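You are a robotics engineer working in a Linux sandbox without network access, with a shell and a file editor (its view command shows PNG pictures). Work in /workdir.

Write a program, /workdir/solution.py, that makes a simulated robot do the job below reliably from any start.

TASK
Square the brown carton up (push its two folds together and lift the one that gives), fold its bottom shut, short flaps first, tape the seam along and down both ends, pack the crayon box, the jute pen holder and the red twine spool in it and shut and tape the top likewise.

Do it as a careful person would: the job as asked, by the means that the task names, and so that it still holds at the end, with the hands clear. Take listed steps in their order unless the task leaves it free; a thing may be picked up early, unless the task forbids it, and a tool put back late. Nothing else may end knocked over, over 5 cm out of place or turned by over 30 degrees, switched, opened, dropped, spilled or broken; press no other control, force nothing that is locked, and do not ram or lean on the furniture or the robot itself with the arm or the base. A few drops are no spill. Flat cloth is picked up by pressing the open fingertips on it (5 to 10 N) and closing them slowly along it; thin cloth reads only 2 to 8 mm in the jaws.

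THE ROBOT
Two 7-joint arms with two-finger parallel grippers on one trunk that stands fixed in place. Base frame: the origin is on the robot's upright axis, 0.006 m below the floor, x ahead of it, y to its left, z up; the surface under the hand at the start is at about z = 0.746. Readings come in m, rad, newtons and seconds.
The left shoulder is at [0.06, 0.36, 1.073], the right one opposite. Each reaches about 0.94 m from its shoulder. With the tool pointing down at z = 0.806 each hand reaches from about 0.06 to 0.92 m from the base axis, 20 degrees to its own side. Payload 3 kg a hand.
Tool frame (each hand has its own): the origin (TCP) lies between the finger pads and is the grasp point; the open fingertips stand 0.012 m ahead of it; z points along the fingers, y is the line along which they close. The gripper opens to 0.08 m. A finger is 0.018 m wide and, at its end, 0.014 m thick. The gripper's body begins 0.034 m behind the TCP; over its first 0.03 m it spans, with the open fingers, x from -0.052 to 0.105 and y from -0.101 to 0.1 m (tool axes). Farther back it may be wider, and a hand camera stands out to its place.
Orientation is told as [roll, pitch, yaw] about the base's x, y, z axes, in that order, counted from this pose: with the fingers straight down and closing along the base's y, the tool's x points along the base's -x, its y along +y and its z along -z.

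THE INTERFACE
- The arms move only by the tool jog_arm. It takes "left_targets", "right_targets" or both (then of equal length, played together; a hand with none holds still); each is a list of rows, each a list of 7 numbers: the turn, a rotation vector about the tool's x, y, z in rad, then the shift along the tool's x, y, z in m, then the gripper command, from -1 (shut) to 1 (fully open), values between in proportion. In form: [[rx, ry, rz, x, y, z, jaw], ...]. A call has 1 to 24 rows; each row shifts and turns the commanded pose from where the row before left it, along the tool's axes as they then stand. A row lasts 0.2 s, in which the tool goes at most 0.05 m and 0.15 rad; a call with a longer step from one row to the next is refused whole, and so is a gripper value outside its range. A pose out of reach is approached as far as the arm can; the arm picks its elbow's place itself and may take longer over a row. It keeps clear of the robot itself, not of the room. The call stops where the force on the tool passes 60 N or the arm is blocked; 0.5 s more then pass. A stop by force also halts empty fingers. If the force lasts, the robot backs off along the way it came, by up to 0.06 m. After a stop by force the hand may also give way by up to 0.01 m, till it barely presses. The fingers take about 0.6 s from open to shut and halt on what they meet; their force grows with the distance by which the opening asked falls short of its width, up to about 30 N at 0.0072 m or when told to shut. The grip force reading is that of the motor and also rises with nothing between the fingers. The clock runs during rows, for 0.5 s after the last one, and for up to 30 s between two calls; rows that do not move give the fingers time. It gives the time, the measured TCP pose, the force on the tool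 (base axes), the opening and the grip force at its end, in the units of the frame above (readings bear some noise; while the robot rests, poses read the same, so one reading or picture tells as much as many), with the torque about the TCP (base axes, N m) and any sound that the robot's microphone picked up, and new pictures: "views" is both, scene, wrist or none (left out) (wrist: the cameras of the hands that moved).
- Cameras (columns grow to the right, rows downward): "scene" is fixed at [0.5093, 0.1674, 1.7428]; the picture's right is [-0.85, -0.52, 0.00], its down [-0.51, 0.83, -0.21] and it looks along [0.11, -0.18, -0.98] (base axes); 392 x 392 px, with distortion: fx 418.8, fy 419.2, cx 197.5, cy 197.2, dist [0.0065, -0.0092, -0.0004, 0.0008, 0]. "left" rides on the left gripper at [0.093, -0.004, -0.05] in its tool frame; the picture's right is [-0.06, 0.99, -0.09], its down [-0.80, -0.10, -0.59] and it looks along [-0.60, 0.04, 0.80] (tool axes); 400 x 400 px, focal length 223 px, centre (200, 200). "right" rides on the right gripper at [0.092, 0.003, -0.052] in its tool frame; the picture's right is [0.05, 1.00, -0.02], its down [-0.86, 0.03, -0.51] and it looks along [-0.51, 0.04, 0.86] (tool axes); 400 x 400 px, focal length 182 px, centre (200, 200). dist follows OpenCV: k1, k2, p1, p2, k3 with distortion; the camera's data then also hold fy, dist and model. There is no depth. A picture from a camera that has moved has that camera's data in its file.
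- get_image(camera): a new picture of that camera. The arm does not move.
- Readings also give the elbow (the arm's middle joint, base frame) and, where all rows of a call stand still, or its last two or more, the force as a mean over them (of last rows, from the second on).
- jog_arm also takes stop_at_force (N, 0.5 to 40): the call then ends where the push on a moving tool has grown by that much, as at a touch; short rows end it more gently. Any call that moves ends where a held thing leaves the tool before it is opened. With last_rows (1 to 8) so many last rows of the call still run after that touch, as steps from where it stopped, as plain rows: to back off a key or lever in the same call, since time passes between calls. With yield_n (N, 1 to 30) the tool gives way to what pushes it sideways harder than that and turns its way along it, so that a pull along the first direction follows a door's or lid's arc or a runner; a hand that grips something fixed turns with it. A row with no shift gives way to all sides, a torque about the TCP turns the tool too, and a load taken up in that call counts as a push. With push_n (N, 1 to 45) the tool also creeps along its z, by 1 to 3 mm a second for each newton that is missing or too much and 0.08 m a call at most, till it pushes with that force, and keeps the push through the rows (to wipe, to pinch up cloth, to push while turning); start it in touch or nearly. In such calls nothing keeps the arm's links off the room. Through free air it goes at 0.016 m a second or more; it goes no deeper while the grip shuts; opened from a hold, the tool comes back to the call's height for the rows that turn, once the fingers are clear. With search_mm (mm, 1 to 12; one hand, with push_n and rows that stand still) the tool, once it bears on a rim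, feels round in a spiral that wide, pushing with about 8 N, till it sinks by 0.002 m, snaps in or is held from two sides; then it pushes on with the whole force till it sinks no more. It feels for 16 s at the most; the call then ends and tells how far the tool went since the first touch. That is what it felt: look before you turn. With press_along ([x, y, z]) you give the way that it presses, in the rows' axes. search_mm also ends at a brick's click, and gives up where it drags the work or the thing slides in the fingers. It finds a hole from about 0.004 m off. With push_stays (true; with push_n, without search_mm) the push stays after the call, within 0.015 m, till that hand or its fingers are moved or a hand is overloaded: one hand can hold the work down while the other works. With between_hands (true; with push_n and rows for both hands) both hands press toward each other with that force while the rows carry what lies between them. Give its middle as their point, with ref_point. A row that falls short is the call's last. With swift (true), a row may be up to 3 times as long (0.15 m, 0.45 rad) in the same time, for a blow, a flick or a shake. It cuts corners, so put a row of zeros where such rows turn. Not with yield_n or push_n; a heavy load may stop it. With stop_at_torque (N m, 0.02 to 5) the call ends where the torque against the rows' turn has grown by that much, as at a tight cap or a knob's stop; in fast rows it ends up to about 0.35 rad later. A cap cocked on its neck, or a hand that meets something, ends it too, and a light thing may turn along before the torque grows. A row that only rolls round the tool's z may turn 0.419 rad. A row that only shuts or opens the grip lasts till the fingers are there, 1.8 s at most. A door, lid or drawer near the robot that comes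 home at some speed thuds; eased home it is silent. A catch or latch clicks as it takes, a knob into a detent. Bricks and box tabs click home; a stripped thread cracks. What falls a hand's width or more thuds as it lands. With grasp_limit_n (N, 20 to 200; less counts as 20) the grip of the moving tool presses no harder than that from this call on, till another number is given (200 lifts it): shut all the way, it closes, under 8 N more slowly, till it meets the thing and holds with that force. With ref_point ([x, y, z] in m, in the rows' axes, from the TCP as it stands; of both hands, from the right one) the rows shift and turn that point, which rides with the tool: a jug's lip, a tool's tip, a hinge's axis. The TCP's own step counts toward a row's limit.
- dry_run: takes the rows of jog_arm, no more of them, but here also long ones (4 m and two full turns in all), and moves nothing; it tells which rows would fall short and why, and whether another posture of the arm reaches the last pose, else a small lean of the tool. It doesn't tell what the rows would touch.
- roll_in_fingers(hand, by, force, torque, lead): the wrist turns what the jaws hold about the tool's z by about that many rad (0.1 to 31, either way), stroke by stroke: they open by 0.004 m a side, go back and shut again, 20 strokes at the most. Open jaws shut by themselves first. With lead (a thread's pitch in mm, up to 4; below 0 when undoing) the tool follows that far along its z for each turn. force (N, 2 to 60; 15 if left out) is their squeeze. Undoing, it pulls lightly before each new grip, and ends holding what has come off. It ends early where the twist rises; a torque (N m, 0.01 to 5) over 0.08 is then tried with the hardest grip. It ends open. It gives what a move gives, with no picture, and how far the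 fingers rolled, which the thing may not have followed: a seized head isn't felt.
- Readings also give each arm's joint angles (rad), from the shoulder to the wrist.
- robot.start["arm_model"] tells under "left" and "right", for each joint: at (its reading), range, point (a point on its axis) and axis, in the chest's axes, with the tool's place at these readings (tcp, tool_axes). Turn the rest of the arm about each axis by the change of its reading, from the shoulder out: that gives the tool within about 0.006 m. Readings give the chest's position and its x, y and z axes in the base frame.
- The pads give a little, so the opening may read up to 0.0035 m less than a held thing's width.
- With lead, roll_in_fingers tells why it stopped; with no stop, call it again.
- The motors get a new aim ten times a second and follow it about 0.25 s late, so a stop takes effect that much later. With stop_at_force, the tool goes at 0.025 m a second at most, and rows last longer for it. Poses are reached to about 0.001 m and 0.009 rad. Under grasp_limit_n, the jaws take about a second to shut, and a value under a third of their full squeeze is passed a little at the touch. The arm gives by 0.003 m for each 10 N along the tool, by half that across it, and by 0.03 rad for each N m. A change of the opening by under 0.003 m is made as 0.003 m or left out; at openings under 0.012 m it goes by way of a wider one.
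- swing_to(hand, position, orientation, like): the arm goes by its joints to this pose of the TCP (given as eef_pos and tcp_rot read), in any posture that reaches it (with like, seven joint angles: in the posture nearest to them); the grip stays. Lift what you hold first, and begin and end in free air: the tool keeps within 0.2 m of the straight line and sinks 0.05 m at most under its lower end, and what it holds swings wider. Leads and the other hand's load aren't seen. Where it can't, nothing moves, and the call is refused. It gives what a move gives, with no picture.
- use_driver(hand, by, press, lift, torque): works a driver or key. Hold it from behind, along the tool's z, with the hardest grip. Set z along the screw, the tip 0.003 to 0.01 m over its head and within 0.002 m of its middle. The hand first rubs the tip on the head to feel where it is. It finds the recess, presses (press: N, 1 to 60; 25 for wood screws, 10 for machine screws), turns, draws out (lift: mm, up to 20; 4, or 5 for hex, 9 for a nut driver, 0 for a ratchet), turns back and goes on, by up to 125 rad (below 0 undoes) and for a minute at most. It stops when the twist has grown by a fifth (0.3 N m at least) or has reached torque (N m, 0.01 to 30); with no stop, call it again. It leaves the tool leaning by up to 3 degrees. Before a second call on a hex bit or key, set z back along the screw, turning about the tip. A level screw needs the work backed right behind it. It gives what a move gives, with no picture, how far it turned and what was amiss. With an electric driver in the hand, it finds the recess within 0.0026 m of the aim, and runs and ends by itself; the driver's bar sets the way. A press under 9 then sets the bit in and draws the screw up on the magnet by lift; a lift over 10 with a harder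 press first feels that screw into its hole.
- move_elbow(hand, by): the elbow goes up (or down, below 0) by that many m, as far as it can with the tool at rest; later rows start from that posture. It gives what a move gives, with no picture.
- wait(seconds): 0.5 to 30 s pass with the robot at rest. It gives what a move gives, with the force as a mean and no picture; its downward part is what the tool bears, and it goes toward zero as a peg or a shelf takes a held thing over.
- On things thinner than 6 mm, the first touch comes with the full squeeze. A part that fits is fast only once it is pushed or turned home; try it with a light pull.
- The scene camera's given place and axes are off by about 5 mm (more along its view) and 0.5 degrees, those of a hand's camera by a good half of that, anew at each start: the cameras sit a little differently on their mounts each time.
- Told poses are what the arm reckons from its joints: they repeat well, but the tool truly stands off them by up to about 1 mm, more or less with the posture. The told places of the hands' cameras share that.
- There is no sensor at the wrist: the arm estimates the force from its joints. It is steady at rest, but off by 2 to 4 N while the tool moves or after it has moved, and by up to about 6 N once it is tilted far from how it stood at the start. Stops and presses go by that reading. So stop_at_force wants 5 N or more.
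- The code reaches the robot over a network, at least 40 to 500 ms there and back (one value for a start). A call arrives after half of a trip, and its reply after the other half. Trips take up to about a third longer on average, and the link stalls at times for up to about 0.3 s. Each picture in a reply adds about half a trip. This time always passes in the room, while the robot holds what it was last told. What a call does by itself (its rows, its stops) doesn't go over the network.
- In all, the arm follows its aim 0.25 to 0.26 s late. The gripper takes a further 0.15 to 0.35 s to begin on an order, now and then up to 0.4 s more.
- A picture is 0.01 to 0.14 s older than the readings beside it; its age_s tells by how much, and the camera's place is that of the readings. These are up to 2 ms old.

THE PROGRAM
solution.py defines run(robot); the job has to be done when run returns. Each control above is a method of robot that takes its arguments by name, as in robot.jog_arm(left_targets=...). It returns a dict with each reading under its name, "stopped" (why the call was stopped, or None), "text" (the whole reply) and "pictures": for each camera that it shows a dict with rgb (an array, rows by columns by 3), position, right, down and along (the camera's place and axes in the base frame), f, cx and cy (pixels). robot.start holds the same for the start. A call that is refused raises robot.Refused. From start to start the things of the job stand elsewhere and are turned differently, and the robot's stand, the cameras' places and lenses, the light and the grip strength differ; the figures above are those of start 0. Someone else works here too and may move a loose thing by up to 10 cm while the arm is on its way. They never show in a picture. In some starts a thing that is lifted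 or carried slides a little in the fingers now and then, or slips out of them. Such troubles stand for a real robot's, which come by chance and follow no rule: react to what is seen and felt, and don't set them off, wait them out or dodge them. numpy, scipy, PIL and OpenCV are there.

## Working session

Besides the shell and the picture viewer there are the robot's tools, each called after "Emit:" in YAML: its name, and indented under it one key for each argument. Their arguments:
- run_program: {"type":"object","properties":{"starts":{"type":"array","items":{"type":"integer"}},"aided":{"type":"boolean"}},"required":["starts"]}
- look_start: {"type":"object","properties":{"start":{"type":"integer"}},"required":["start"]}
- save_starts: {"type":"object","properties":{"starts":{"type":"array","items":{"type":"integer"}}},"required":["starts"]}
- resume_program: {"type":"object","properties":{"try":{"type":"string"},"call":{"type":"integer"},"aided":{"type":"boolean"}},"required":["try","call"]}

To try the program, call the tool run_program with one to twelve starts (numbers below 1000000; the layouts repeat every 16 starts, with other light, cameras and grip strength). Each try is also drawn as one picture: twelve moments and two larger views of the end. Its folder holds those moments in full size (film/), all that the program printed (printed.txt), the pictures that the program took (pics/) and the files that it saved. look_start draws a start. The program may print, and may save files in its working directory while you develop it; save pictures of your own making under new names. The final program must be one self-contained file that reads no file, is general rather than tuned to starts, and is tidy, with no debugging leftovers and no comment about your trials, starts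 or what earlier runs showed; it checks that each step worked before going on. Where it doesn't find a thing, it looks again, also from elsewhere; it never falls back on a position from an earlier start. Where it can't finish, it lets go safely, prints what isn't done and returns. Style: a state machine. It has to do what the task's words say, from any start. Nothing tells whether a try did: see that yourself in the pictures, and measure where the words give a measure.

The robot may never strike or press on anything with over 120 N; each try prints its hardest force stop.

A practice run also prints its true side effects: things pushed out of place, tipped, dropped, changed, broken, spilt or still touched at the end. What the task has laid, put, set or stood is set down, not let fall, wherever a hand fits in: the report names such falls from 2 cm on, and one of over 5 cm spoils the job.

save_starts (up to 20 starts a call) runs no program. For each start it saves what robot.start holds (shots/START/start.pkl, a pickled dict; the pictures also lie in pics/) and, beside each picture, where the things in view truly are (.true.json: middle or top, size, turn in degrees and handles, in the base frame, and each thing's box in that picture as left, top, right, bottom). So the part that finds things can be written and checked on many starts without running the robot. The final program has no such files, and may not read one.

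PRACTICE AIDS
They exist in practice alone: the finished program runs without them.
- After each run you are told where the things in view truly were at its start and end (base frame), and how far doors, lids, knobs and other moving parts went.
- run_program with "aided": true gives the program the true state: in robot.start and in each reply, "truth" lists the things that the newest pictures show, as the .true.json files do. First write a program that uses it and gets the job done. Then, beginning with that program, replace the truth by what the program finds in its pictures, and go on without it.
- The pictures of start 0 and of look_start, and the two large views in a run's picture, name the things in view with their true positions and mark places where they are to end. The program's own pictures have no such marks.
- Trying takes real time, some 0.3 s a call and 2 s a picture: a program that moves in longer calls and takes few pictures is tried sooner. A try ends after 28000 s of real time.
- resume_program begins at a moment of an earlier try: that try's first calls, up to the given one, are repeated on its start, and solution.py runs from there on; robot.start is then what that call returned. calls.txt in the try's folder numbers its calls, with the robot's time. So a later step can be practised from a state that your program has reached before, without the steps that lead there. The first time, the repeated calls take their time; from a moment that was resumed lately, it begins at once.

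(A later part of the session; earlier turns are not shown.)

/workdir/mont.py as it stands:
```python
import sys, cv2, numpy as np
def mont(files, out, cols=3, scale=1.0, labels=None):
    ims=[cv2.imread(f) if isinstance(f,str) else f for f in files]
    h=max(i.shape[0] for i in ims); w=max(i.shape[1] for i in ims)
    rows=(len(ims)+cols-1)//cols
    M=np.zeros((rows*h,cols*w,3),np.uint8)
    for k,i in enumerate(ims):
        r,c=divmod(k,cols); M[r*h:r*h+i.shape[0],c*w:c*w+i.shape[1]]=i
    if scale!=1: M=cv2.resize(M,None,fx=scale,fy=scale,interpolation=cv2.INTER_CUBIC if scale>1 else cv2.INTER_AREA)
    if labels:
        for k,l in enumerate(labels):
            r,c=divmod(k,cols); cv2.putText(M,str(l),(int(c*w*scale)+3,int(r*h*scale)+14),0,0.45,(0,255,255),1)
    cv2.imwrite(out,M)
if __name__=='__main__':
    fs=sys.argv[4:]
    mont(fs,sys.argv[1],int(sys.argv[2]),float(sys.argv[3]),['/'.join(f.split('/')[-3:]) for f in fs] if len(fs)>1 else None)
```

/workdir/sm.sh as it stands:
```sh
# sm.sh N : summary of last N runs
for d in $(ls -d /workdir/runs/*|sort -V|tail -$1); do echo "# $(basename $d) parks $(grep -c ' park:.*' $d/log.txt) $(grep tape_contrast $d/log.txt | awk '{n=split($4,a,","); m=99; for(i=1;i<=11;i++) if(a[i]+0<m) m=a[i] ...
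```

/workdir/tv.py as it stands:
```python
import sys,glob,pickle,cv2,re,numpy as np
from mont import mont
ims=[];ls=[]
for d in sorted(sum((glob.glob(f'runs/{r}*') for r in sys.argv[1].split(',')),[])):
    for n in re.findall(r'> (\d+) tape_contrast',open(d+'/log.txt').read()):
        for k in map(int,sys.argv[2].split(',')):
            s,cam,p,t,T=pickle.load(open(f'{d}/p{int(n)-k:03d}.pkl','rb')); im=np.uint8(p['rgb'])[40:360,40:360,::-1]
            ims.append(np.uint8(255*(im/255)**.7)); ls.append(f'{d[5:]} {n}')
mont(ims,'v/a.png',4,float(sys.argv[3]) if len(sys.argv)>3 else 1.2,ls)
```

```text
truly, at the end (base frame, m): brown carton middle [0.587, 0.081, 0.792], turned -8.0 degrees; brown carton left top flap middle [0.507, 0.016, 0.841], turned to 90.2 degrees (shut 90.0, open 0.0); brown carton front top flap middle [0.582, 0.043, 0.845], turned to 90.3 degrees (shut 90.0, open 0.0); brown carton back top flap middle [0.578, -0.034, 0.845], turned to 90.3 degrees (shut 90.0, open 0.0); brown carton left wall middle [0.469, 0.02, 0.792], turned to 87.5 degrees (shut 90.0, open 0.0); brown carton back wall middle [0.573, -0.072, 0.792], turned to 92.6 degrees (shut 90.0, open 0.0); brown carton right top flap middle [0.653, -0.007, 0.841], turned to 90.2 degrees (shut 90.0, open 0.0); brown carton right wall middle [0.691, -0.011, 0.792], turned to 87.5 degrees (shut 90.0, open 0.0)
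truly, parts that move: brown carton front bottom flap turns from 90 (shut) to 0 (open) degrees: 0 at the start, -0.2 to 90.4 on the way, 90 at the end; brown carton left bottom flap turns from 90 (shut) to 0 (open) degrees: 0 at the start, 0 to 166.7 on the way, 89.7 at the end; brown carton back bottom flap turns from 90 (shut) to 0 (open) degrees: 0 at the start, -0.1 to 90.3 on the way, 90 at the end; brown carton right bottom flap turns from 90 (shut) to 0 (open) degrees: -0 at the start, -0 to 172 on the way, 89.7 at the end; brown carton left wall turns from 90 (shut) to 0 (open) degrees: 2 at the start, 2 to 93.1 on the way, 87.5 at the end; brown carton back wall turns from 90 (shut) to 0 (open) degrees: 178 at the start, 86.9 to 178 on the way, 92.6 at the end; brown carton left top flap turns from 90 (shut) to 0 (open) degrees: 0 at the start, 0 to 171.6 on the way, 90.2 at the end; brown carton front top flap turns from 90 (shut) to 0 (open) degrees: 0 at the start, -96.8 to 90.3 on the way, 90.3 at the end

start 216: the program ran to its end; ended at 973 s after 495 calls; force stops 0; side effects: none; picture: runs/111_start216/film.png
truly, at the start (base frame, m): crayon box middle [0.751, -0.341, 0.742], turned -10.0 degrees; brown carton inside top [0.458, -0.413, 0.81], turned -132.0 degrees; jute pen holder middle [0.569, -0.279, 0.765], turned 153.0 degrees; red twine spool middle [0.693, -0.146, 0.753], turned 11.0 degrees; brown carton back wall middle [0.392, -0.556, 0.742], turned to 178.0 degrees (shut 90.0, open 0.0); brown carton right wall middle [0.368, -0.582, 0.735], turned to 2.0 degrees (shut 90.0, open 0.0); brown carton back bottom flap middle [0.324, -0.494, 0.742], turned to 0.0 degrees (shut 90.0, open 0.0); brown carton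 back top flap middle [0.46, -0.617, 0.742], turned to 0.0 degrees (shut 90.0, open 0.0); brown carton right bottom flap middle [0.304, -0.523, 0.735], turned to -0.0 degrees (shut 90.0, open 0.0); brown carton right top flap middle [0.433, -0.64, 0.735], turned to -0.0 degrees (shut 90.0, open 0.0); brown carton front bottom flap middle [0.425, -0.383, 0.733], turned to 0.0 degrees (shut 90.0, open 0.0); brown carton left wall middle [0.516, -0.419, 0.739], turned to 2.0 degrees (shut 90.0, open 0.0); brown carton front top flap middle [0.56, -0.506, 0.733], turned to 0.0 degrees (shut 90.0, open 0.0); brown carton left bottom flap middle [0.451, -0.36, 0.739], turned to 0.0 degrees (shut 90.0, open 0.0); brown carton left top flap middle [0.581, -0.477, 0.739], turned to 0.0 degrees (shut 90.0, open 0.0); red tape gun middle [0.284, -0.792, 0.76], turned -38.0 degrees
truly, at the end (base frame, m): brown carton middle [0.549, -0.184, 0.786], turned 2.0 degrees; brown carton left top flap middle [0.482, -0.262, 0.835], turned to 90.2 degrees (shut 90.0, open 0.0); brown carton front top flap middle [0.551, -0.222, 0.839], turned to 90.3 degrees (shut 90.0, open 0.0); brown carton back top flap middle [0.56, -0.299, 0.839], turned to 90.3 degrees (shut 90.0, open 0.0); brown carton left wall middle [0.444, -0.265, 0.786], turned to 87.4 degrees (shut 90.0, open 0.0); brown carton back wall middle [0.562, -0.337, 0.786], turned to 92.6 degrees (shut 90.0, open 0.0)
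truly, parts that move: brown carton back wall turns from 90 (shut) to 0 (open) degrees: 178 at the start, 87.2 to 178 on the way, 92.6 at the end; brown carton right wall turns from 90 (shut) to 0 (open) degrees: 2 at the start, 2 to 92.8 on the way, 87.4 at the end; brown carton back bottom flap turns from 90 (shut) to 0 (open) degrees: 0 at the start, -2.6 to 90.4 on the way, 90 at the end; brown carton back top flap turns from 90 (shut) to 0 (open) degrees: 0 at the start, -96.8 to 90.3 on the way, 90.3 at the end; brown carton right bottom flap turns from 90 (shut) to 0 (open) degrees: -0 at the start, -0 to 172 on the way, 89.7 at the end; brown carton right top flap turns from 90 (shut) to 0 (open) degrees: -0 at the start, -0.1 to 171.4 on the way, 90.2 at the end; brown carton front bottom flap turns from 90 (shut) to 0 (open) degrees: 0 at the start, -2 to 90.3 on the way, 90 at the end; brown carton left wall turns from 90 (shut) to 0 (open) degrees: 2 at the start, 2 to 92.8 on the way, 87.4 at the end
```

```bash
cd /workdir && bash sm.sh 12 | cut -c1-150
```

```text
# 111_start121 parks 3 [218: 27 49,46 35,32][458: 32 50,34 23,27] snaps 2
    115 !! fold_short: the short flaps do not stay level
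    265 !! pack: the left forearm leant on something, up to 7 N
    458 !! Done.
# 111_start145 parks 2 [203: 64 40,40 13,11][423: 67 37,38 16,14] snaps 2
    100 !! fold_short: the short flaps do not stay level
    423 !! Done.
# 111_start150 parks 1 [170: 42 54,53 25,25][392: 41 48,49 21,22] snaps 2
    392 !! Done.
# 111_start151 parks 3 [212: 34 39,35 29,27][443: 34 36,35 26,26] snaps 4
    443 !! Done.
# 111_start156 parks 2 [188: 41 51,51 35,34][452: 39 49,49 28,27] snaps 2
    282 !! pack: stopped in row 5 (left hand): the held thing left the tool
    452 !! Done.
# 111_start157 parks 2 [187: 42 53,52 29,29][411: 39 49,49 23,22] snaps 2
    411 !! Done.
# 111_start158 parks 1 [194: 27 47,46 26,25][416: 27 44,42 21,19] snaps 2
    86 !! fold_short: the short flaps do not stay level
    416 !! Done.
# 111_start159 parks 2 [183: 34 31,31 29,27][403: 34 28,27 22,21] snaps 2
    403 !! Done.
# 111_start160 parks 4 [216: 40 42,40 32,30][471: 38 38,37 26,26] snaps 2
    265 !! pack: stopped in row 4 (left hand): the held thing left the tool
    471 !! Done.
# 111_start162 parks 3 [200: 34 37,36 28,26][419: 32 35,34 22,23] snaps 2
    419 !! Done.
# 111_start163 parks 1 [193: 33 47,48 29,28][420: 30 53,50 24,23] snaps 2
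    85 !! fold_short: the short flaps do not stay level
    420 !! Done.
# 111_start216 parks 5 [260: 36 42,41 25,23][495: 35 38,36 19,19] snaps 2
    40 !! make_room: stopped in row 4 (right hand): the held thing left the tool
    495 !! Done.
```

```bash
cd /workdir && ls && wc -l src/*
```

```text
build.py
disp.py
dry.py
dryall.sh
e1.py
e_data.py
e_flip.py
e_flip0.py
e_long.py
e_long0.py
e_pack.py
e_short.py
e_spread.py
e_square.py
e_stand.py
e_tape1.py
e_tape2.py
e_tape3.py
ed.py
endv.py
expo.py
fake.py
fs.py
gain.py
gam.py
gd.sh
gdrop.py
geo.py
grid.py
h0.pkl
h1.pkl
h2.pkl
inj.py
jq.py
kin.py
l0.pkl
l0.png
last.sh
lay.py
legs.py
lg.sh
lib0.py
lib1.py
log.txt
map.py
marg.py
mkrooms.py
mont.py
montr.py
ov.py
pics
prof.pkl
pv.py
r0.pkl
r0.png
rooms.pkl
runs
s0.pkl
s0.png
s1.pkl
s1.png
s2.pkl
s2.png
shots
sm.sh
snd.py
solution.py
src
src_073
src_079
src_086
src_092
src_098
src_101
src_103
src_106
src_111
start0
state.pkl
t.py
t2.py
t68.py
tch.py
tl.sh
topf.py
tr.py
tv.py
ua.py
v
vt.py
wp.py
x.py
x1.py
x_rel.py
   95 src/a_geom.py
  162 src/b_vision.py
   98 src/c_shapes.py
  122 src/d_carton.py
   85 src/dev.py
  155 src/e_hands.py
  375 src/f_room.py
  816 src/g_job.py
 1908 total
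```

```bash
cd /workdir && grep -n snap runs/111_start151/log.txt | cut -c1-250; cat runs/111_start151/printed.txt | head -60
```

```text
185:  193 lay_strip:1608 | r 333,19,1038 F=-4,2,-4 g=23 T=0.61 snap  
369:  396 push_at:1554 | r 770,-76,921 e=2,-2,-1 r=1 F=5,1,-4 g=22 T=-0.72 snap, rip  
373:  400 lay_leg:1583 | r 766,-75,961 F=4,0,-4 g=23 T=-0.68 snap, rip, rip  
395:  424 lay_strip:1608 | r 335,20,966 F=-5,2,-4 g=23 T=0.79 snap  
```

```bash
cd /workdir && sed -n 360,398p runs/111_start151/log.txt | cut -c1-170; python3 tv.py 111_start151 0,1 1.5; ls runs/111_start151
```

```text
  387 hold_seam:1532 | l 452,-7,857 e=0,-2,10 r=1 F=-2,1,20 g=79   
  388 lay_strip:1596 | r 756,-71,949 F=0,1,-4 g=22 T=-0.09   
  389 push_at:1554 | r 780,-77,922 F=0,1,-4 g=22 T=-0.13   
  390 push_at:1554 | r 776,-76,922 F=1,0,-5 g=22 T=-0.10   
  391 push_at:1554 | r 775,-76,922 F=2,1,-5 g=22 T=-0.31   
  392 push_at:1554 | r 774,-76,922 e=3,-2,-1 r=1 F=4,2,-5 g=22 T=-0.70 rip  
  393 push_at:1554 | r 773,-76,922 e=3,-2,-1 r=1 F=6,2,-5 g=22 T=-0.74   
  394 push_at:1554 | r 772,-76,922 e=3,-2,-1 r=1 F=6,2,-5 g=22 T=-0.68   
  395 push_at:1554 | r 770,-75,922 e=2,-2,-1 r=1 F=5,1,-5 g=22 T=-0.74   
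  396 push_at:1554 | r 770,-76,921 e=2,-2,-1 r=1 F=5,1,-4 g=22 T=-0.72 snap, rip  
  397 push_at:1554 | r 769,-76,921 e=3,-3,-2 r=1 F=5,0,-5 g=23 T=-0.77   
  398 push_at:1554 | r 768,-75,921 e=3,-2,-2 r=1 F=5,1,-4 g=23 T=-0.76   
  399 push_at:1554 | r 767,-75,922 e=2,-2,0 r=1 F=6,0,-4 g=23 T=-0.65   
  400 lay_leg:1583 | r 766,-75,961 F=4,0,-4 g=23 T=-0.68 snap, rip, rip  
  402 lay_strip:1598 | r 698,-59,1023 F=2,1,-2 g=22 T=0.04 rip  
  403 land_roller:1570 | r 697,-59,1018 e=2,-1,4 r=1 F=2,1,8 g=23 T=0.67   
  404 lay_strip:1600 | r 599,-37,1036 e=2,0,7 r=1 F=2,-1,11 g=22 T=0.16 rip, rip  
  405 leave_seam:1536 | l 502,228,966 F=1,-3,-1 g=80   
  407 lay_strip:1603 | r 304,27,984 F=0,1,-1 g=22 T=-0.12 rip, rip, rip, riprip  
  408 hold_seam:1531 | l 561,-22,923 F=0,-2,-1 g=61 rip  
  409 hold_seam:1532 | l 561,-22,859 e=0,-1,7 r=0 F=-4,2,15 g=60   
  410 lay_strip:1605 | r 264,36,981 F=1,0,-4 g=22 T=0.17   
  411 push_at:1554 | r 250,39,944 F=-1,1,-4 g=22 T=0.19   
  412 push_at:1554 | r 254,38,944 F=-2,2,-4 g=22 T=0.16   
  413 push_at:1554 | r 256,38,943 F=-1,1,-4 g=22 T=0.14   
  414 push_at:1554 | r 257,37,943 F=-1,2,-3 g=22 T=0.18   
  415 push_at:1554 | r 259,37,944 F=-5,3,-2 g=22 T=0.45 rip  
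  416 push_at:1554 | r 259,36,943 F=-5,3,-3 g=22 T=0.55   
  417 push_at:1554 | r 260,36,943 F=-6,3,-3 g=22 T=0.63   
  418 push_at:1554 | r 261,36,944 F=-6,4,-2 g=22 T=0.63   
  419 push_at:1554 | r 262,36,943 F=-7,3,-2 g=22 T=0.71   
  420 push_at:1554 | r 263,36,943 F=-7,2,-2 g=22 T=0.72   
  421 push_at:1554 | r 264,36,943 F=-7,2,-2 g=23 T=0.71   
  422 push_at:1554 | r 265,35,944 F=-8,3,-3 g=23 T=0.76   
  423 lay_leg:1583 | r 265,35,908 F=-1,3,-1 g=23 T=0.73 rip  
  424 lay_strip:1608 | r 335,20,966 F=-5,2,-4 g=23 T=0.79 snap  
  425 lay_strip:1612 | r 302,28,966 F=0,1,-4 g=22 T=0.21   
  426 leave_seam:1536 | l 501,228,965 F=0,-3,-2 g=61   
  427 tape:1645 | r 303,27,1077 e=3,0,2 r=1 F=0,-2,-1 g=22 T=0.23   
calls.txt
film
film.png
joints.txt
log.txt
p002.pkl
p003.pkl
p004.pkl
p008.pkl
p009.pkl
p019.pkl
p021.pkl
p034.pkl
p036.pkl
p049.pkl
p051.pkl
p062.pkl
p063.pkl
p070.pkl
p071.pkl
p083.pkl
p084.pkl
p098.pkl
p099.pkl
p114.pkl
p115.pkl
p125.pkl
p126.pkl
p134.pkl
p135.pkl
p141.pkl
p143.pkl
p146.pkl
p150.pkl
p206.pkl
p207.pkl
p211.pkl
p212.pkl
p226.pkl
p227.pkl
p241.pkl
p242.pkl
p249.pkl
p250.pkl
p256.pkl
p258.pkl
p266.pkl
p270.pkl
p271.pkl
p277.pkl
p279.pkl
p287.pkl
p291.pkl
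p292.pkl
p298.pkl
p300.pkl
p308.pkl
p312.pkl
p313.pkl
p320.pkl
p321.pkl
p331.pkl
p332.pkl
p346.pkl
p347.pkl
p357.pkl
p358.pkl
p366.pkl
p367.pkl
p373.pkl
p375.pkl
p378.pkl
p382.pkl
p437.pkl
p438.pkl
p442.pkl
p443.pkl
pics
printed.txt
s000_survey.pkl
s009_feel_table.pkl
s013_make_room.pkl
s028_make_room.pkl
s043_make_room.pkl
s058_make_room.pkl
s058_slide.pkl
s066_slide.pkl
s071_square.pkl
s079_stand_up.pkl
s099_fold_short.pkl
s115_turn_along.pkl
s126_fold_long.pkl
s135_tape.pkl
s202_check_tape.pkl
s212_tip_on_end.pkl
s227_set_upright.pkl
s242_spread.pkl
s250_pack.pkl
s271_pack.pkl
s292_pack.pkl
s313_pack.pkl
s313_raise_long.pkl
s321_turn_across.pkl
s332_fold_short.pkl
s347_turn_along.pkl
s358_fold_long.pkl
s367_tape.pkl
s433_check_tape.pkl
s443_tidy_up.pkl
solution.py
```

```bash
cd /workdir && grep -n "def " src/g_job.py src/f_room.py
```

```text
src/g_job.py:7:    def __init__(self, robot):
src/g_job.py:15:    def rest(self, place, height, bearings=(130, -130)):
src/g_job.py:26:    def stand_back(self):
src/g_job.py:32:    def make_way(self, hand):
src/g_job.py:37:    def see_flat(self):
src/g_job.py:46:    def see_carton(self, views=None, **expected):
src/g_job.py:58:    def see_thing(self, thing, span=0.13):
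src/g_job.py:71:    def seek(self, forms, views, near=None, beside=None):
src/g_job.py:84:    def look_down(self, place):
src/g_job.py:92:    def hunt(self, thing):
src/g_job.py:111:    def survey(self):
src/g_job.py:138:    def feel_table(self):
src/g_job.py:152:    def make_room(self):
src/g_job.py:162:    def slide(self):
src/g_job.py:173:        def hold(side, off, height):
src/g_job.py:177:        def through(*stations, **pace):
src/g_job.py:189:    def clearance(self, points, thing):
src/g_job.py:192:    def hand_clearance(self, pose, thing):
src/g_job.py:197:    def choose_grip(self, thing, grips):
src/g_job.py:199:        def cost(grip):
src/g_job.py:211:    def approach(self, thing, grips):
src/g_job.py:233:    def take(self, thing, grips=None):
src/g_job.py:245:    def put(self, pose, place, deeper=0.002):
src/g_job.py:259:    def park(self, thing, place=None):
src/g_job.py:261:        def merit(lift):
src/g_job.py:277:    def square(self):
src/g_job.py:283:        def fold(angle):
src/g_job.py:286:        def backing(angle, push, rise=0.0):
src/g_job.py:294:        def lifting(angle, push, rise=0.0):
src/g_job.py:299:        def through(stations, step=0.005):
src/g_job.py:317:    def roll_over(self, half, grasp, release, tilt):
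src/g_job.py:325:        def squeeze(side, point, roll, reach=half - 0.003):
src/g_job.py:331:        def above(side, off, rise, lean):
src/g_job.py:335:        def beside(side, rise):
src/g_job.py:351:    def stand_up(self):
src/g_job.py:358:    def tip_on_end(self):
src/g_job.py:363:    def set_upright(self):
src/g_job.py:368:    def bring_back(self):
src/g_job.py:372:        def hold(side, off, rise=0.0):
src/g_job.py:376:        def through(*stations, **pace):
src/g_job.py:387:    def swivel(self, stance):
src/g_job.py:407:    def on_flap(self, side, angle, radius, lean, off=0.0, face=1):
src/g_job.py:420:    def fold_short(self):
src/g_job.py:431:        def through(stations, drag=0.0):
src/g_job.py:451:    def square_again(self):
src/g_job.py:455:        def pinch(side, skew, gap, rise=0.0):
src/g_job.py:466:    def turn_along(self):
src/g_job.py:470:    def turn_across(self):
src/g_job.py:474:    def fold_long(self):
src/g_job.py:477:        def arc(angles):
src/g_job.py:491:    def spread(self):
src/g_job.py:493:        def arc(angles):
src/g_job.py:504:    def raise_long(self):
src/g_job.py:507:        def under(side, angle, off=0.0):
src/g_job.py:510:        def outside(side):
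src/g_job.py:522:    def hold_seam(self, pose):
src/g_job.py:527:    def leave_seam(self):
src/g_job.py:531:    def roller(self, x, z, pitch, y=0.0):
src/g_job.py:537:    def roll(self, *stations, step=0.006):
src/g_job.py:542:    def press_roller(self, end, z, pitch):
src/g_job.py:546:        def push_at(x):
src/g_job.py:559:    def land_roller(self, x, pitch):
src/g_job.py:568:    def lay_leg(self, end, first, last, pitch):
src/g_job.py:581:    def lay_strip(self):
src/g_job.py:607:    def straighten_gun(self):
src/g_job.py:615:    def tape(self):
src/g_job.py:645:    def check_tape(self):
src/g_job.py:655:    def gun_at_home(self):
src/g_job.py:658:    def tidy_up(self):
src/g_job.py:664:    def pack(self):
src/g_job.py:697:    def lost_hold(self):
src/g_job.py:701:    def let_go(self):
src/g_job.py:715:    def set_right(self, thing, form):
src/g_job.py:717:        def through(at, way, **pace):
src/g_job.py:728:    def draw_near(self, form):
src/g_job.py:746:    def retrieve(self):
src/g_job.py:770:    def recover(self):
src/g_job.py:794:    def run(self, state=None):
src/g_job.py:805:    def step(self, state):
src/g_job.py:815:def run(robot):
src/f_room.py:10:    def find(self, views, around, shifts, step):
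src/f_room.py:13:    def cover(self):
src/f_room.py:18:    def hull(self, place=None):
src/f_room.py:22:    def working_grips(self):
src/f_room.py:25:    def far_grips(self):
src/f_room.py:29:    def presses(self):
src/f_room.py:33:    def tumbles(self):
src/f_room.py:42:    def shape(self):
src/f_room.py:45:    def discs(self):
src/f_room.py:49:    def grips(self):
src/f_room.py:53:    def far_grips(self):
src/f_room.py:57:    def presses(self):
src/f_room.py:60:    def working_grips(self):
src/f_room.py:63:    def tumbles(self):
src/f_room.py:74:    def discs(self):
src/f_room.py:77:    def grips(self, leans=LEANS, off_middle=0.0, depth=0.004):
src/f_room.py:81:    def working_grips(self):
src/f_room.py:89:    def discs(self):
src/f_room.py:92:    def grips(self, leans=LEANS):
src/f_room.py:96:    def working_grips(self):
src/f_room.py:99:    def tumbles(self):
src/f_room.py:119:    def __init__(self, thing, shape, spin, grips, width):
src/f_room.py:126:    def shape(self):
src/f_room.py:129:    def grips(self):
src/f_room.py:132:    def ways(self, grip):
src/f_room.py:146:    def __init__(self, gun, spin, side):
src/f_room.py:157:    def shape(self):
src/f_room.py:160:    def discs(self):
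src/f_room.py:163:    def grips(self):
src/f_room.py:166:    def ways(self, grip):
src/f_room.py:170:        def raised(angle, axes, drag=0.0):
src/f_room.py:180:def carried(place, grip):
src/f_room.py:184:def twist(hand, axes):
src/f_room.py:189:def hand_balls(pose):
src/f_room.py:198:def beyond(place, points, x0, y0, x1, y1):
src/f_room.py:209:    def __init__(self):
src/f_room.py:216:    def goods(self):
src/f_room.py:220:    def set_height(self, z):
src/f_room.py:224:    def from_leaflet(self, points):
src/f_room.py:229:    def from_rim(self, points):
src/f_room.py:233:    def from_wall(self, points):
src/f_room.py:238:    def wrist_room(self, points):
src/f_room.py:242:    def from_thing(self, thing, points):
src/f_room.py:247:    def others(self, thing=None):
src/f_room.py:250:    def clearance(self, points, but=None):
src/f_room.py:254:    def from_flat(self, points):
src/f_room.py:257:    def from_work(self, points, thing):
src/f_room.py:269:    def slides(self):
src/f_room.py:284:    def squaring(self):
src/f_room.py:287:    def stretch(self, hand, points):
src/f_room.py:290:    def within_reach(self, hand, pose):
src/f_room.py:295:    def forearm(self, hand, wrist):
src/f_room.py:299:    def nearer_hand(self, point):
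src/f_room.py:302:    def lookout(self, hand, point):
src/f_room.py:309:    def bare_spot(self):
src/f_room.py:319:    def choose_work_place(self):
src/f_room.py:326:            def at(*offset):
src/f_room.py:347:    def in_the_way(self, thing):
src/f_room.py:352:    def parking(self, thing, *grips):
```

View /workdir/v/a.png

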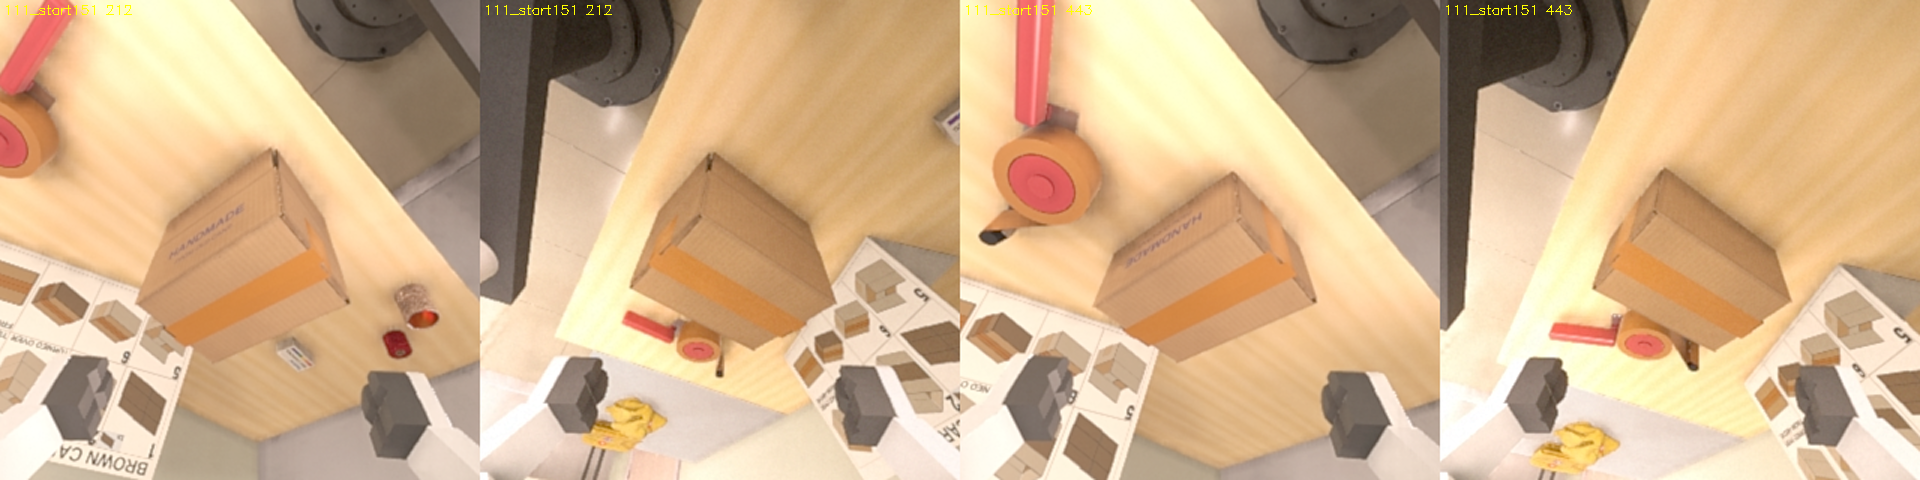

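```bash
cd /workdir && sed -n 520,700p src/g_job.py
```

```text
    # Taping

    def hold_seam(self, pose):
        """The left fingertips press both long flaps flat."""
        self.hands.one("left", pose.shifted(0.12 * Z + 0.12 * self.carton.place.left), pose.shifted(0.07 * Z))
        self.hands.one("left", pose, step=0.006)

    def leave_seam(self):
        pose, aside = self.hands.aim["left"], self.carton.place.at(-0.07, 0.24, self.carton.top + 0.12)
        self.hands.one("left", pose.shifted(0.07 * Z), Frame(aside, pose.axes))

    def roller(self, x, z, pitch, y=0.0):
        """The right hand with the gun's roller x along the seam and z over it, the handle leaning back by pitch."""
        place = self.carton.place
        axes = tool_axes(place.left, Z * cos(pitch) - place.ahead * sin(pitch))
        return Frame(place.at(x, y, self.carton.top + z) - axes @ ROLLER, axes, 0)

    def roll(self, *stations, step=0.006):
        self.hands.one("right", *(self.roller(*station) for station in stations), step=step)
        if self.hands.pose("right").gap > self.held.width + 0.004:
            raise Setback("the tape gun has twisted in the fingers")

    def press_roller(self, end, z, pitch):
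        """Edges the roller toward an end wall until the wrist's torque shows that it presses firmly, and gives its x."""
        lever = -ROLLER @ (cos(pitch), sin(pitch), 0)

        def push_at(x):
            self.roll((end * x, z, pitch))
            return -end * self.carton.place.left @ self.hands.state["right_wrist_torque"] / lever

        x, touches, idle = 0.13, 0, push_at(0.132)
        while x > 0.107:
            x -= 0.001 if touches else 0.002
            push = push_at(x) - idle
            touches += push > 2
            if push > 5.5 or touches > 7:
                return end * x
        raise Setback("the roller does not meet the carton")

    def land_roller(self, x, pitch):
        """Lowers the roller onto the seam until it presses firmly, and gives its height."""
        idle = self.hands.force("right")[2]
        for z in np.linspace(0.007, 0.001, 5):
            self.roll((x, z, pitch), step=0.004)
            if self.hands.force("right")[2] - idle > 5.5:
                break
        return z

    def lay_leg(self, end, first, last, pitch):
        """Rolls tape along an end wall from one height to another, and gives the roller's x and the pitch.

        If no tape is heard to run, it is done again with the gun pointing more squarely at the wall, so that it can
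        press harder before it pries the fingers open."""
        for pitch in pitch - end * np.array([0, 9, 18]):
            self.hands.heard = ""
            x = self.press_roller(end, first, pitch)
            self.roll((x, last, pitch))
            if self.hands.heard.count("rip") > 1 or not self.hands.reaches("right", self.roller(end * 0.132, first, pitch - end * 9)):
                break
        return x, pitch

    def lay_strip(self):
        """Lays tape up the far end, along the seam and down the near end, and cuts it by tipping the blade in.

        The roller passes clear of the two edges, as it would catch on them."""
        place = self.carton.place
        cramped = 0.65 + 2.7 * place.local(self.room.SHOULDERS["right"])[1]
        self.hands.roll_upper_arm("right", least=cramped)  # keeps the forearm off the left hand
        self.hold_seam(Frame(place.at(-0.07, 0, self.carton.top + 0.002), tool_axes(-Z, -place.ahead), OPEN))
        self.roll((0.138, -LEG, -23), step=0.02)
        x, pitch = self.lay_leg(1, -LEG, -0.005, FAR_PITCH)
        self.roll((x + 0.004, 0, pitch), (x + 0.002, 0.018, -20), (x - 0.017, 0.018, -15), step=0.004)
        z = self.land_roller(x - 0.018, -15)
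        self.roll((0.08, z, 0), (0.045, z, 1))
        self.leave_seam()
        self.hands.roll_upper_arm("right", most=1 - 2.8 * cramped)  # keeps the shoulder off the gun's handle
        self.roll((-0.095, z, 10), (-0.1, 0.0035 + z / 2, 55), step=0.008)
        self.hold_seam(self.on_flap(1, 90, FLAP, 30, -0.008).shifted(0.04 * place.ahead))
        self.roll((-0.108, 0.0035 + z / 2, 55), (-0.112, 0.015, 55), (-0.13, 0.015, 60), step=0.003)
        x, _ = self.lay_leg(-1, -0.008, -LEG, NEAR_PITCH)
        self.hands.heard = ""
        self.roll((x, -LEG, 56), (x, -LEG, 46), (x, -LEG, 36))
        if "snap" not in self.hands.heard:
            self.roll((x + 0.003, -LEG, 28))
        self.carton = replace(self.carton, flaps=(90, 90, 90, 90), shut=True)
        self.roll((-0.15, -LEG, 36))

    def straighten_gun(self):
        """The left fingertips push the gun's plate back to where it was before it sagged in the right fingers."""
        hands, left, was, hanging = self.hands, self.carton.place.left, self.hands.aim["right"], self.roller(0, 0.08, 0)
        push = touching(leaning(left, 45, left), 0.02, hanging.at(-0.11, 0, 0.028), left)
        hands.move({"left": [push.shifted(0.14 * left)], "right": [hanging]})
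        hands.one("left", push.shifted(0.05 * left), push, push, step=0.008)
        hands.move({"left": [push.shifted(0.14 * left)], "right": [hanging, was]})

    def tape(self):
        hands, gun, place = self.hands, self.room.gun, self.carton.place
        if not place.near(self.room.work, 0.03, 10):
            return self.bring_back
        way_in = [Frame(place.at(-0.05, -0.3, 0.33), tool_axes(-Z, -place.ahead), 0), self.roller(0.02, 0.08, 0, -0.27)]
        hands.one("left", hands.aim["left"].shifted(0.12 * place.left))
        grip = self.take(gun, gun.working_grips)
        handle = hands.view("right").red_share()
        hands.one("right", hands.aim["right"].shifted(0.05 * Z), step=0.01)
        hands.one("right", hands.aim["right"].shifted(0.25 * Z), *way_in, self.roller(0.14, 0.08, -5))
        if hands.view("right").red_share() > 1.2 * handle:  # the handle has come nearer to the camera
            self.straighten_gun()
        way_back = len(hands.trail)
        try:
            self.lay_strip()
        except Setback as setback:
            if self.lost_hold():
                raise
            print(setback)
            away = 0.03 * unit(hands.aim["right"].world(ROLLER) - place.at(z=self.carton.top - 0.1))
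            with suppress(Setback):
                hands.one("right", hands.aim["right"].shifted(away), step=0.01)
        self.leave_seam()
        hands.one("right", hands.aim["right"].shifted(0.11 * Z))
        del hands.trail[way_back:]
        home = self.gun_home if self.carton.upright else gun.place
        hands.one("right", *way_in[::-1], carried(home, grip).shifted(0.28 * Z, 0))
        self.put(carried(home, grip), home)
        return self.check_tape

    def check_tape(self):
        place, top = self.carton.place, self.carton.top
        views = self.rest(place, top + 0.13, (160, -35)) + self.rest(place, top + 0.22)
        if self.see_carton(views, flaps=(90, 90, 90, 90), shut=True).tape_contrast(views).min() < 0.07:
            self.carton.shut = False
            raise Setback("the strip is not whole")
        self.taped.add(self.carton.side)
        self.setbacks.clear()
        return self.retrieve if self.lost else self.tidy_up if self.carton.upright else self.tip_on_end

    def gun_at_home(self):
        return self.lost is not self.room.gun and self.room.gun.place.near(self.gun_home, 0.025, 12)

    def tidy_up(self):
        if not self.gun_at_home():
            self.park(self.room.gun, self.gun_home)

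    # Packing

    def pack(self):
        """The crayon box is laid across the middle and the other two stand on it, clear of the short flaps' swing."""
        hands, room, place = self.hands, self.room, self.carton.place
        if not room.goods:
            return self.raise_long
        thing = room.goods[0]
        hand, side = thing.hand, HANDS[thing.hand]
        self.make_way(hand)
        grip = self.take(thing, thing.working_grips)
        y, z = 0.004 * side, BOARD
        if thing is not room.box:
            y = np.clip(place.local(room.box.place.point)[1], -0.008, 0.008)
            y += HANDS[room.spool.hand] * (0.031 if thing is room.spool else -0.031)
            z += room.box.sizes[2]
        goal = Place(place.at(0, y, z), place.yaw + side * 90 - bearing(grip.axes[:, 0]))
        pose = carried(goal, grip).shifted(0, 0)
        if thing is room.box:
            edge, tilt = goal.point - side * thing.sizes[0] * place.left, turn(place.ahead, side * 15)
            pose = Frame(edge + tilt @ (pose.point - edge), tilt @ pose.axes, 0)
        over_flaps = self.carton.top + FLAP + 0.015
        hands.one(hand, hands.aim[hand].shifted(over_flaps * Z), pose.shifted((over_flaps - z) * Z), step=0.03)
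        slant = side * (place.yaw - bearing(place.point - room.SHOULDERS[hand]))
        hands.roll_upper_arm(hand, least=(27 - slant) / 25, most=1.15)  # keeps the forearm off the near short flap
        self.put(pose, goal, z - 0.0015)
        if not self.see_thing(thing, 0.04):
            self.lost = thing
            return self.recover
        room.loose.remove(thing)
        self.see_carton()
        return self.pack

    # Setbacks

    def lost_hold(self):
        slipped = "left the tool" in (self.hands.state["stopped"] or "")
        return self.held and (slipped or self.hands.pose(self.held.hand).gap < self.held.width / 2)
```

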